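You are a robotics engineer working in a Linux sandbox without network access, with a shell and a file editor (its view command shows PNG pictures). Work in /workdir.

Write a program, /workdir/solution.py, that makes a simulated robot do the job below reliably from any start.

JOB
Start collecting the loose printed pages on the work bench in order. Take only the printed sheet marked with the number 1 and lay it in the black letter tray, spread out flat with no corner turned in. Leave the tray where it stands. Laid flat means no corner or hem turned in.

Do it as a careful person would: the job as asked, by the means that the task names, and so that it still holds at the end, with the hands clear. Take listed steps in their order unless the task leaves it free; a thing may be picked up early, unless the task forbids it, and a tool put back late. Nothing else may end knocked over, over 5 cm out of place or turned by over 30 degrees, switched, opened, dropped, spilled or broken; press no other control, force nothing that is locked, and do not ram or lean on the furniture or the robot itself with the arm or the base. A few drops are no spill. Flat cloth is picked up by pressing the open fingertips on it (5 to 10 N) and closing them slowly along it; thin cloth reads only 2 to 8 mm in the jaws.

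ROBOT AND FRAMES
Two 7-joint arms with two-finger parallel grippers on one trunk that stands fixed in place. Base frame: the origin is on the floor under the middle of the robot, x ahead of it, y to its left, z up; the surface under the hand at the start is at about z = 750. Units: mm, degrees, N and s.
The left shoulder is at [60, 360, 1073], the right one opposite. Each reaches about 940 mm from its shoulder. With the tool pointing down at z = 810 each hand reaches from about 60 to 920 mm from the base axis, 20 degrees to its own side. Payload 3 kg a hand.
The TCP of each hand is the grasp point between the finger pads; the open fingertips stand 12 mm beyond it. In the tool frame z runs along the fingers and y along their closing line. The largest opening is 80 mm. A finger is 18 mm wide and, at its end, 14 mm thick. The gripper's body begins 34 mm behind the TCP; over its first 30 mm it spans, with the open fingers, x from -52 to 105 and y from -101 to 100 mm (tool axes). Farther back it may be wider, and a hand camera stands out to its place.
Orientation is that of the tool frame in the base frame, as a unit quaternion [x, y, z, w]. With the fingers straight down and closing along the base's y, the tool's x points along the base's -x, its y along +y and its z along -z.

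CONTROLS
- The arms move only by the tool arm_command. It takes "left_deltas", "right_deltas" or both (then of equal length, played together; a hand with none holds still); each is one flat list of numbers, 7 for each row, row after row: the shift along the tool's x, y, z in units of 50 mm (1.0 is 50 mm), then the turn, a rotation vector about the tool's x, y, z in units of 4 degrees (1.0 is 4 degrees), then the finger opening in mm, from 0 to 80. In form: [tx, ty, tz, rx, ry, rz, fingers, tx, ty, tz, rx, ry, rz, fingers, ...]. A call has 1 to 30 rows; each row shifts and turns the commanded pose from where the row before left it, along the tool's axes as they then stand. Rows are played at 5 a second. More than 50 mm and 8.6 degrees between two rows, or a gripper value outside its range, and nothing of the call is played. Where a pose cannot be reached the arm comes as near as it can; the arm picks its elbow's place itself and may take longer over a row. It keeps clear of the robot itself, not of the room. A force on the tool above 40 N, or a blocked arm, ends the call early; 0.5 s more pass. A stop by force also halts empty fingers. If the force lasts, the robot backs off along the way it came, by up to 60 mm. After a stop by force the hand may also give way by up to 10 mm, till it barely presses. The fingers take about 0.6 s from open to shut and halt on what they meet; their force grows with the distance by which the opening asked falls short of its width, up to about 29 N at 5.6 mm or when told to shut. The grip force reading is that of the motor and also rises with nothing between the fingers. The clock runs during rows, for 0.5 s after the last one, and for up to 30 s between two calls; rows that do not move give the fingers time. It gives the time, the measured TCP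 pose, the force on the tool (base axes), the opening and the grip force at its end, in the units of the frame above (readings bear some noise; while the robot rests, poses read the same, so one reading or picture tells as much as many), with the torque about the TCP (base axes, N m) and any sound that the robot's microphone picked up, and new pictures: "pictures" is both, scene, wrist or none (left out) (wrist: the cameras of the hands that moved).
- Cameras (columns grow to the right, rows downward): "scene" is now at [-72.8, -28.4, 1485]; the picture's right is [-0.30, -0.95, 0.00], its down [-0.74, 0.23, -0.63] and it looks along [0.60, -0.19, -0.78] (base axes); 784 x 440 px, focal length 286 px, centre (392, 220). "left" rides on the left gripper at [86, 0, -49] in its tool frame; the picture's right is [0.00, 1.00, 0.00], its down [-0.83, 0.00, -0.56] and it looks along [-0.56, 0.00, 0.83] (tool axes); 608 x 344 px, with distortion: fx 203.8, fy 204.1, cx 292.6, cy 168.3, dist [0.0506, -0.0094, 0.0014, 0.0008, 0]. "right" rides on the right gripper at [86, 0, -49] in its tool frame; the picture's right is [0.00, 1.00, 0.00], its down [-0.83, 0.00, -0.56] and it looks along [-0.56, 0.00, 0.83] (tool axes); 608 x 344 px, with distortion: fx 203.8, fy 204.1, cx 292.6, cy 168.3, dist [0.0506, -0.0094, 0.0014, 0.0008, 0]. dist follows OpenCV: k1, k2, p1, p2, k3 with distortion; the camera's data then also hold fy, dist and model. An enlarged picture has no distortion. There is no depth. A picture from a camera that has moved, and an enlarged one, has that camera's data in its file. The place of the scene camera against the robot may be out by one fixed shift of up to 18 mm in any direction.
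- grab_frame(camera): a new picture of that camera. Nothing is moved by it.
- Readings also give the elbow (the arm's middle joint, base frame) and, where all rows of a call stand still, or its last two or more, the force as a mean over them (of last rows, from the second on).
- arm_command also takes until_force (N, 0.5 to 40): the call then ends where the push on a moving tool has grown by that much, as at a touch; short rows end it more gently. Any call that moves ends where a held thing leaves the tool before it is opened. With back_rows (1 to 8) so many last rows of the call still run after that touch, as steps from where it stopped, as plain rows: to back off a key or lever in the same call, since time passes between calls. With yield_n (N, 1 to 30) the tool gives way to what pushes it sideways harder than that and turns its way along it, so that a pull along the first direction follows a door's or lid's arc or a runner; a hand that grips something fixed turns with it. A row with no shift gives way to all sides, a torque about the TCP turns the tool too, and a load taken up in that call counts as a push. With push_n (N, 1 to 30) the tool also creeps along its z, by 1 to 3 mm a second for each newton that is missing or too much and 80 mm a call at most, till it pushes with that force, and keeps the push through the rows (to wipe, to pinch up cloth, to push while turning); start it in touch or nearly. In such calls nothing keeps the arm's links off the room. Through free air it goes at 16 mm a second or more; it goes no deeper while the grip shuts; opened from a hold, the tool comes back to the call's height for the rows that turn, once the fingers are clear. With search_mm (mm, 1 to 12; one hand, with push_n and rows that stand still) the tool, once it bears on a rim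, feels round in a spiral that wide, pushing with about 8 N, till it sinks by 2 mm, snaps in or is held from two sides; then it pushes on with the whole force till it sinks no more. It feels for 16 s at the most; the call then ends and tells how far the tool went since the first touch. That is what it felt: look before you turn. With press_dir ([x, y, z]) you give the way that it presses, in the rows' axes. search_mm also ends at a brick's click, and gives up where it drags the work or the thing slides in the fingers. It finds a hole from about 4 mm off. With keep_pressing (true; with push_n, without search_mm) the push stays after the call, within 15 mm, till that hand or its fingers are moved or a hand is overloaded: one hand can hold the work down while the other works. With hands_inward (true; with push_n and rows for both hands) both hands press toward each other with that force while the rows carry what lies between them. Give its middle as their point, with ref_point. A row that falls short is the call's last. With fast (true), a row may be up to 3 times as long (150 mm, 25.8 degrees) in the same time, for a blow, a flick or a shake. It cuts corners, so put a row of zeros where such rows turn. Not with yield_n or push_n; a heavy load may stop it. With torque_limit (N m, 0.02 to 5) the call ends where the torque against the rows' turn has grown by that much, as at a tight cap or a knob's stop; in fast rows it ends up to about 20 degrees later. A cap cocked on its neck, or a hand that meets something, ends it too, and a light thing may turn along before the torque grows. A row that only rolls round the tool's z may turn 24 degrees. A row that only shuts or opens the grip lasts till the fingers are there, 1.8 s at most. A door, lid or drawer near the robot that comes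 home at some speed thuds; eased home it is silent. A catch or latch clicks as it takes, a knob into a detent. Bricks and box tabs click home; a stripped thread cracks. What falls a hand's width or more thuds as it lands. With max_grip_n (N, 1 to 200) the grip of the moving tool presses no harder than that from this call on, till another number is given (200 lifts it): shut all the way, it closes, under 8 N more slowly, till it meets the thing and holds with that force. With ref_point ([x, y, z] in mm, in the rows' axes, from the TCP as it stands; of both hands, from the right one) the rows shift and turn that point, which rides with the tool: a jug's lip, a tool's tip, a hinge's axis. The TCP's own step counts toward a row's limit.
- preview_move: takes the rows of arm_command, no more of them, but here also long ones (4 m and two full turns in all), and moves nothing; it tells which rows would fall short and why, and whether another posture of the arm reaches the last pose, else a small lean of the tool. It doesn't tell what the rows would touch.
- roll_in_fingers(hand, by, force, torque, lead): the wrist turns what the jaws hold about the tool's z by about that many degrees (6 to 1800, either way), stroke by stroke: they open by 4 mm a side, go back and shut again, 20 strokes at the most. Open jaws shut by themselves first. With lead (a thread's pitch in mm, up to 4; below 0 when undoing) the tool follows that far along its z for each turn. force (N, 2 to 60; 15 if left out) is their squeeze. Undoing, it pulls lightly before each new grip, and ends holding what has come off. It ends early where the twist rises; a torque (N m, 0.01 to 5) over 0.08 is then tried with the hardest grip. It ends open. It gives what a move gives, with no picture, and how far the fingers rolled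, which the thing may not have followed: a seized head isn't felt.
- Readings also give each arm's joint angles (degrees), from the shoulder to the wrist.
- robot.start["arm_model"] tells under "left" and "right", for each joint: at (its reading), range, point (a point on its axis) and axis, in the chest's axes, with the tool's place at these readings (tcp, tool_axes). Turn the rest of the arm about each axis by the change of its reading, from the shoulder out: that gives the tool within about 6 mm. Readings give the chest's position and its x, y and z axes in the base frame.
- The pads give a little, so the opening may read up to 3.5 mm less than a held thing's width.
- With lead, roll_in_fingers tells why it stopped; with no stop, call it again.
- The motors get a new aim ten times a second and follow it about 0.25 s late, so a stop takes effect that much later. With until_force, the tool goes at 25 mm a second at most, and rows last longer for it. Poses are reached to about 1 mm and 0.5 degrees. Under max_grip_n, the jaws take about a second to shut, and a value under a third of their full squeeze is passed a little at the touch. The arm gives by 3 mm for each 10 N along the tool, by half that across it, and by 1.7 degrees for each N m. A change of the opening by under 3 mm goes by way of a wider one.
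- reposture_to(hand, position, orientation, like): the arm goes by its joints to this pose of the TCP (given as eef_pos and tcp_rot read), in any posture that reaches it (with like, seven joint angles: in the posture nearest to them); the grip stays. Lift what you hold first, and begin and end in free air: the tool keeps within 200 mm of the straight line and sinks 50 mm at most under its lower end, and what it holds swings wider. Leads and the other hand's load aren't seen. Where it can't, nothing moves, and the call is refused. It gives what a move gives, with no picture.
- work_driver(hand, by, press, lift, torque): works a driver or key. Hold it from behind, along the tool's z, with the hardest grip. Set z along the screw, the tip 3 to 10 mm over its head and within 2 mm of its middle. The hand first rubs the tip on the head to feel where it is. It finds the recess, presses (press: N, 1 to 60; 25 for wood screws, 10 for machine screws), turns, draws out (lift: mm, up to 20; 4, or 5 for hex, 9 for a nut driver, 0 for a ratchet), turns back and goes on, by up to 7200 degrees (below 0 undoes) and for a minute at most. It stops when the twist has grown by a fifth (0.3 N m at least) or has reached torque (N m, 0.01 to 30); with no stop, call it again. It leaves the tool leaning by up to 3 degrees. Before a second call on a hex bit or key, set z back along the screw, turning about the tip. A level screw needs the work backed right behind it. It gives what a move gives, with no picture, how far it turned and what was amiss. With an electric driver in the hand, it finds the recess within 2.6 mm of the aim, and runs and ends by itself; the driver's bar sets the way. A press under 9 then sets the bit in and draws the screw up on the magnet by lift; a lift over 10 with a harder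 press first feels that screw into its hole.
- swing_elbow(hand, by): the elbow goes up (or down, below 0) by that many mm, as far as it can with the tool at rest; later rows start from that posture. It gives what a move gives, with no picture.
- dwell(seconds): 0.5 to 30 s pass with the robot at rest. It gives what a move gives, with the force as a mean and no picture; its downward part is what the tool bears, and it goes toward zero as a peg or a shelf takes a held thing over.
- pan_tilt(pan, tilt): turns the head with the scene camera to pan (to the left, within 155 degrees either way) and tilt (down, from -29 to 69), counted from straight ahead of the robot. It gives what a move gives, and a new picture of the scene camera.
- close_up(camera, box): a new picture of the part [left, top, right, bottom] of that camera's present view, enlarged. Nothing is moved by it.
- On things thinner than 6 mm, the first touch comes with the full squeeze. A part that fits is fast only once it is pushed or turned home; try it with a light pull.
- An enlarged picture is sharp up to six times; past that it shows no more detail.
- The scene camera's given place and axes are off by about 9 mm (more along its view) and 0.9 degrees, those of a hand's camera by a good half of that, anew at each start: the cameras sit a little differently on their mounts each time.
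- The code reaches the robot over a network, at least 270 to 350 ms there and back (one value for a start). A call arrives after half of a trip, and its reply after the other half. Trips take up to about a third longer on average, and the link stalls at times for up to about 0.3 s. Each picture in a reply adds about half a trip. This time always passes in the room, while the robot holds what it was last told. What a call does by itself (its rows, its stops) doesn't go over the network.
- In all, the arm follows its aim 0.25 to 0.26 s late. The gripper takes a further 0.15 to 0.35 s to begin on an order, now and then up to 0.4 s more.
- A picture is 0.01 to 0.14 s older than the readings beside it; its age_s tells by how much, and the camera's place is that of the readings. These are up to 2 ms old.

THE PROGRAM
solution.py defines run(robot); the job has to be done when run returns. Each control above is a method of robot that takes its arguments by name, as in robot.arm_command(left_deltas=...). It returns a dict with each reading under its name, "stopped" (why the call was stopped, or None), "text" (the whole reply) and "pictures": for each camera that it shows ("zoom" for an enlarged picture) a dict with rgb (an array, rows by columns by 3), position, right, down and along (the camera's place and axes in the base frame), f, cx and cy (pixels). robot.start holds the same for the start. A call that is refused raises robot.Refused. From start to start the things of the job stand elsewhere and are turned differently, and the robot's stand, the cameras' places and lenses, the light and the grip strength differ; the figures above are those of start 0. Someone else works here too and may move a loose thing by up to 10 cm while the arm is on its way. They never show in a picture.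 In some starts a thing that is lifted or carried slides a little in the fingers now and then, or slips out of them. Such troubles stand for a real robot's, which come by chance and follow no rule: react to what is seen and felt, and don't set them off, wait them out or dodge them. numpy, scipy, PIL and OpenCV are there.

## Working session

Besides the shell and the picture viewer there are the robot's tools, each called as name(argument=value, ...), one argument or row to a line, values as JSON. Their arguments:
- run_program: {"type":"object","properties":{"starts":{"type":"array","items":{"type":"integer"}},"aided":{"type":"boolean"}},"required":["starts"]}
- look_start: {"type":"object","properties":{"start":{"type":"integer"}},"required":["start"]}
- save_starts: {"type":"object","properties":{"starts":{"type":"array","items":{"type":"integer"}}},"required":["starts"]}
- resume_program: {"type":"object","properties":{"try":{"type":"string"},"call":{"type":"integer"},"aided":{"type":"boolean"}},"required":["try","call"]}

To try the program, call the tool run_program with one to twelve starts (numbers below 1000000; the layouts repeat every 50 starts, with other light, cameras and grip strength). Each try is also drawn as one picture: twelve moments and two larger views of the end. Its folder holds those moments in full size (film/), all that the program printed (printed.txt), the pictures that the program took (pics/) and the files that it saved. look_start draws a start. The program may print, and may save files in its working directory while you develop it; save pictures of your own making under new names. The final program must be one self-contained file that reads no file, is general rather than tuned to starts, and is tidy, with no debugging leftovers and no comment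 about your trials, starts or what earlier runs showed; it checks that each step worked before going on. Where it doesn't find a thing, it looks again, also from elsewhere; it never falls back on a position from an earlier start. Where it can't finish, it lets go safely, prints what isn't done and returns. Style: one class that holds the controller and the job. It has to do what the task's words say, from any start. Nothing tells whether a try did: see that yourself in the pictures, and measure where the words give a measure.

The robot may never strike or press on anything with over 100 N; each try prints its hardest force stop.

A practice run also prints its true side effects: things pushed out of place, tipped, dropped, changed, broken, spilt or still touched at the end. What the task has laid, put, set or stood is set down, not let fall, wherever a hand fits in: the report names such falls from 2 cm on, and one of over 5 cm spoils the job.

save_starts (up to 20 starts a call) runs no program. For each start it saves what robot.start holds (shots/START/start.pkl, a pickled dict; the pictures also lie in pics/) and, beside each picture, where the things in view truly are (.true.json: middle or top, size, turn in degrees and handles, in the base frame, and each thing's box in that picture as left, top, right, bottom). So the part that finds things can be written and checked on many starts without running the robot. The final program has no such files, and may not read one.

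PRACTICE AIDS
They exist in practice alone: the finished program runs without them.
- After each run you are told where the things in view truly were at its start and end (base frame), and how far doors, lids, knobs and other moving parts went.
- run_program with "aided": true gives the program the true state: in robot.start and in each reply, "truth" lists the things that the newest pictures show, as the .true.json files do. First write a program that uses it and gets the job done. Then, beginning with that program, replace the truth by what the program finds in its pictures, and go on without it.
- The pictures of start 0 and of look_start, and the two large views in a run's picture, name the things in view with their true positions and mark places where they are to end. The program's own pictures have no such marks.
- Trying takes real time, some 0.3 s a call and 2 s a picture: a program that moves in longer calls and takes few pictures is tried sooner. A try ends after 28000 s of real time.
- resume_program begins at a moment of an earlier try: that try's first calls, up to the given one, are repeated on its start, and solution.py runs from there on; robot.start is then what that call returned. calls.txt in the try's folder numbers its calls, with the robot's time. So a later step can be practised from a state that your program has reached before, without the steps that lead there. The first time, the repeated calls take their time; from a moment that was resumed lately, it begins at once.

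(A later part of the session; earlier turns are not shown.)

View /workdir/dev/m.png

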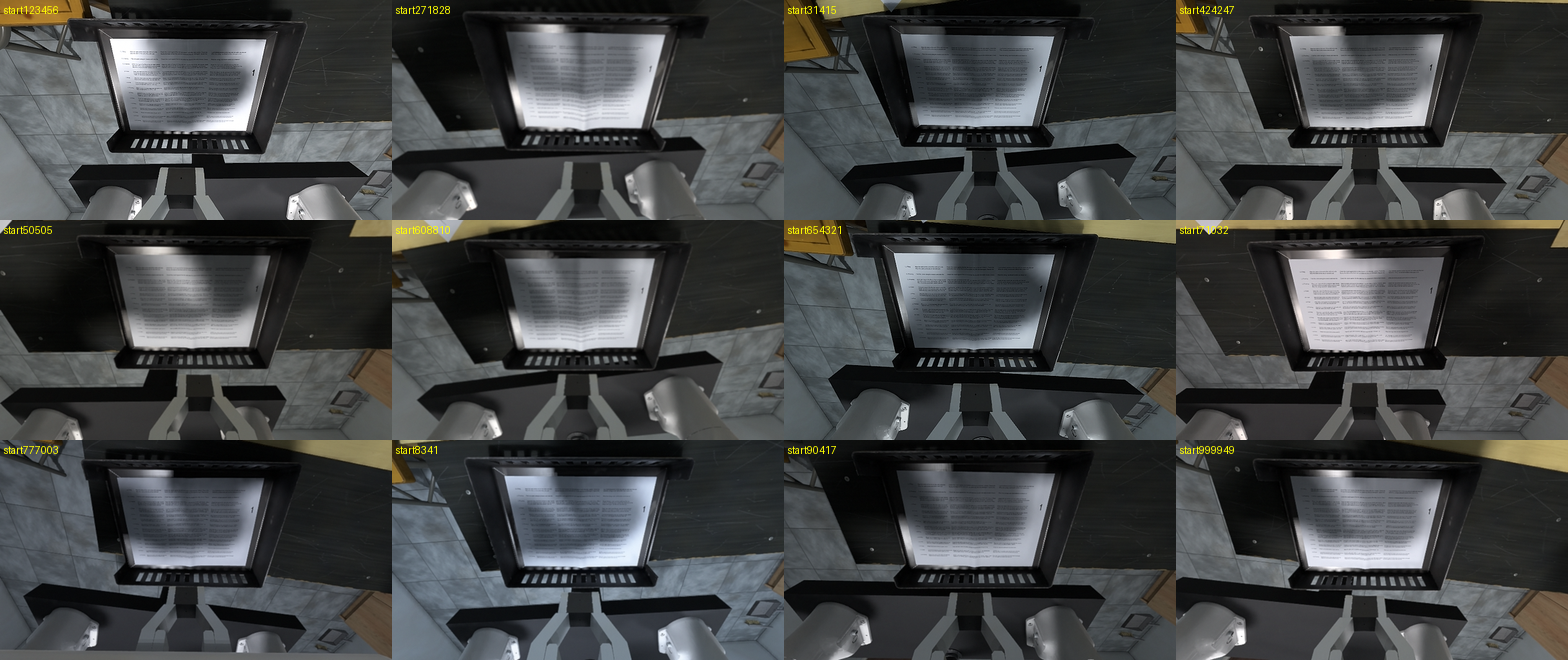

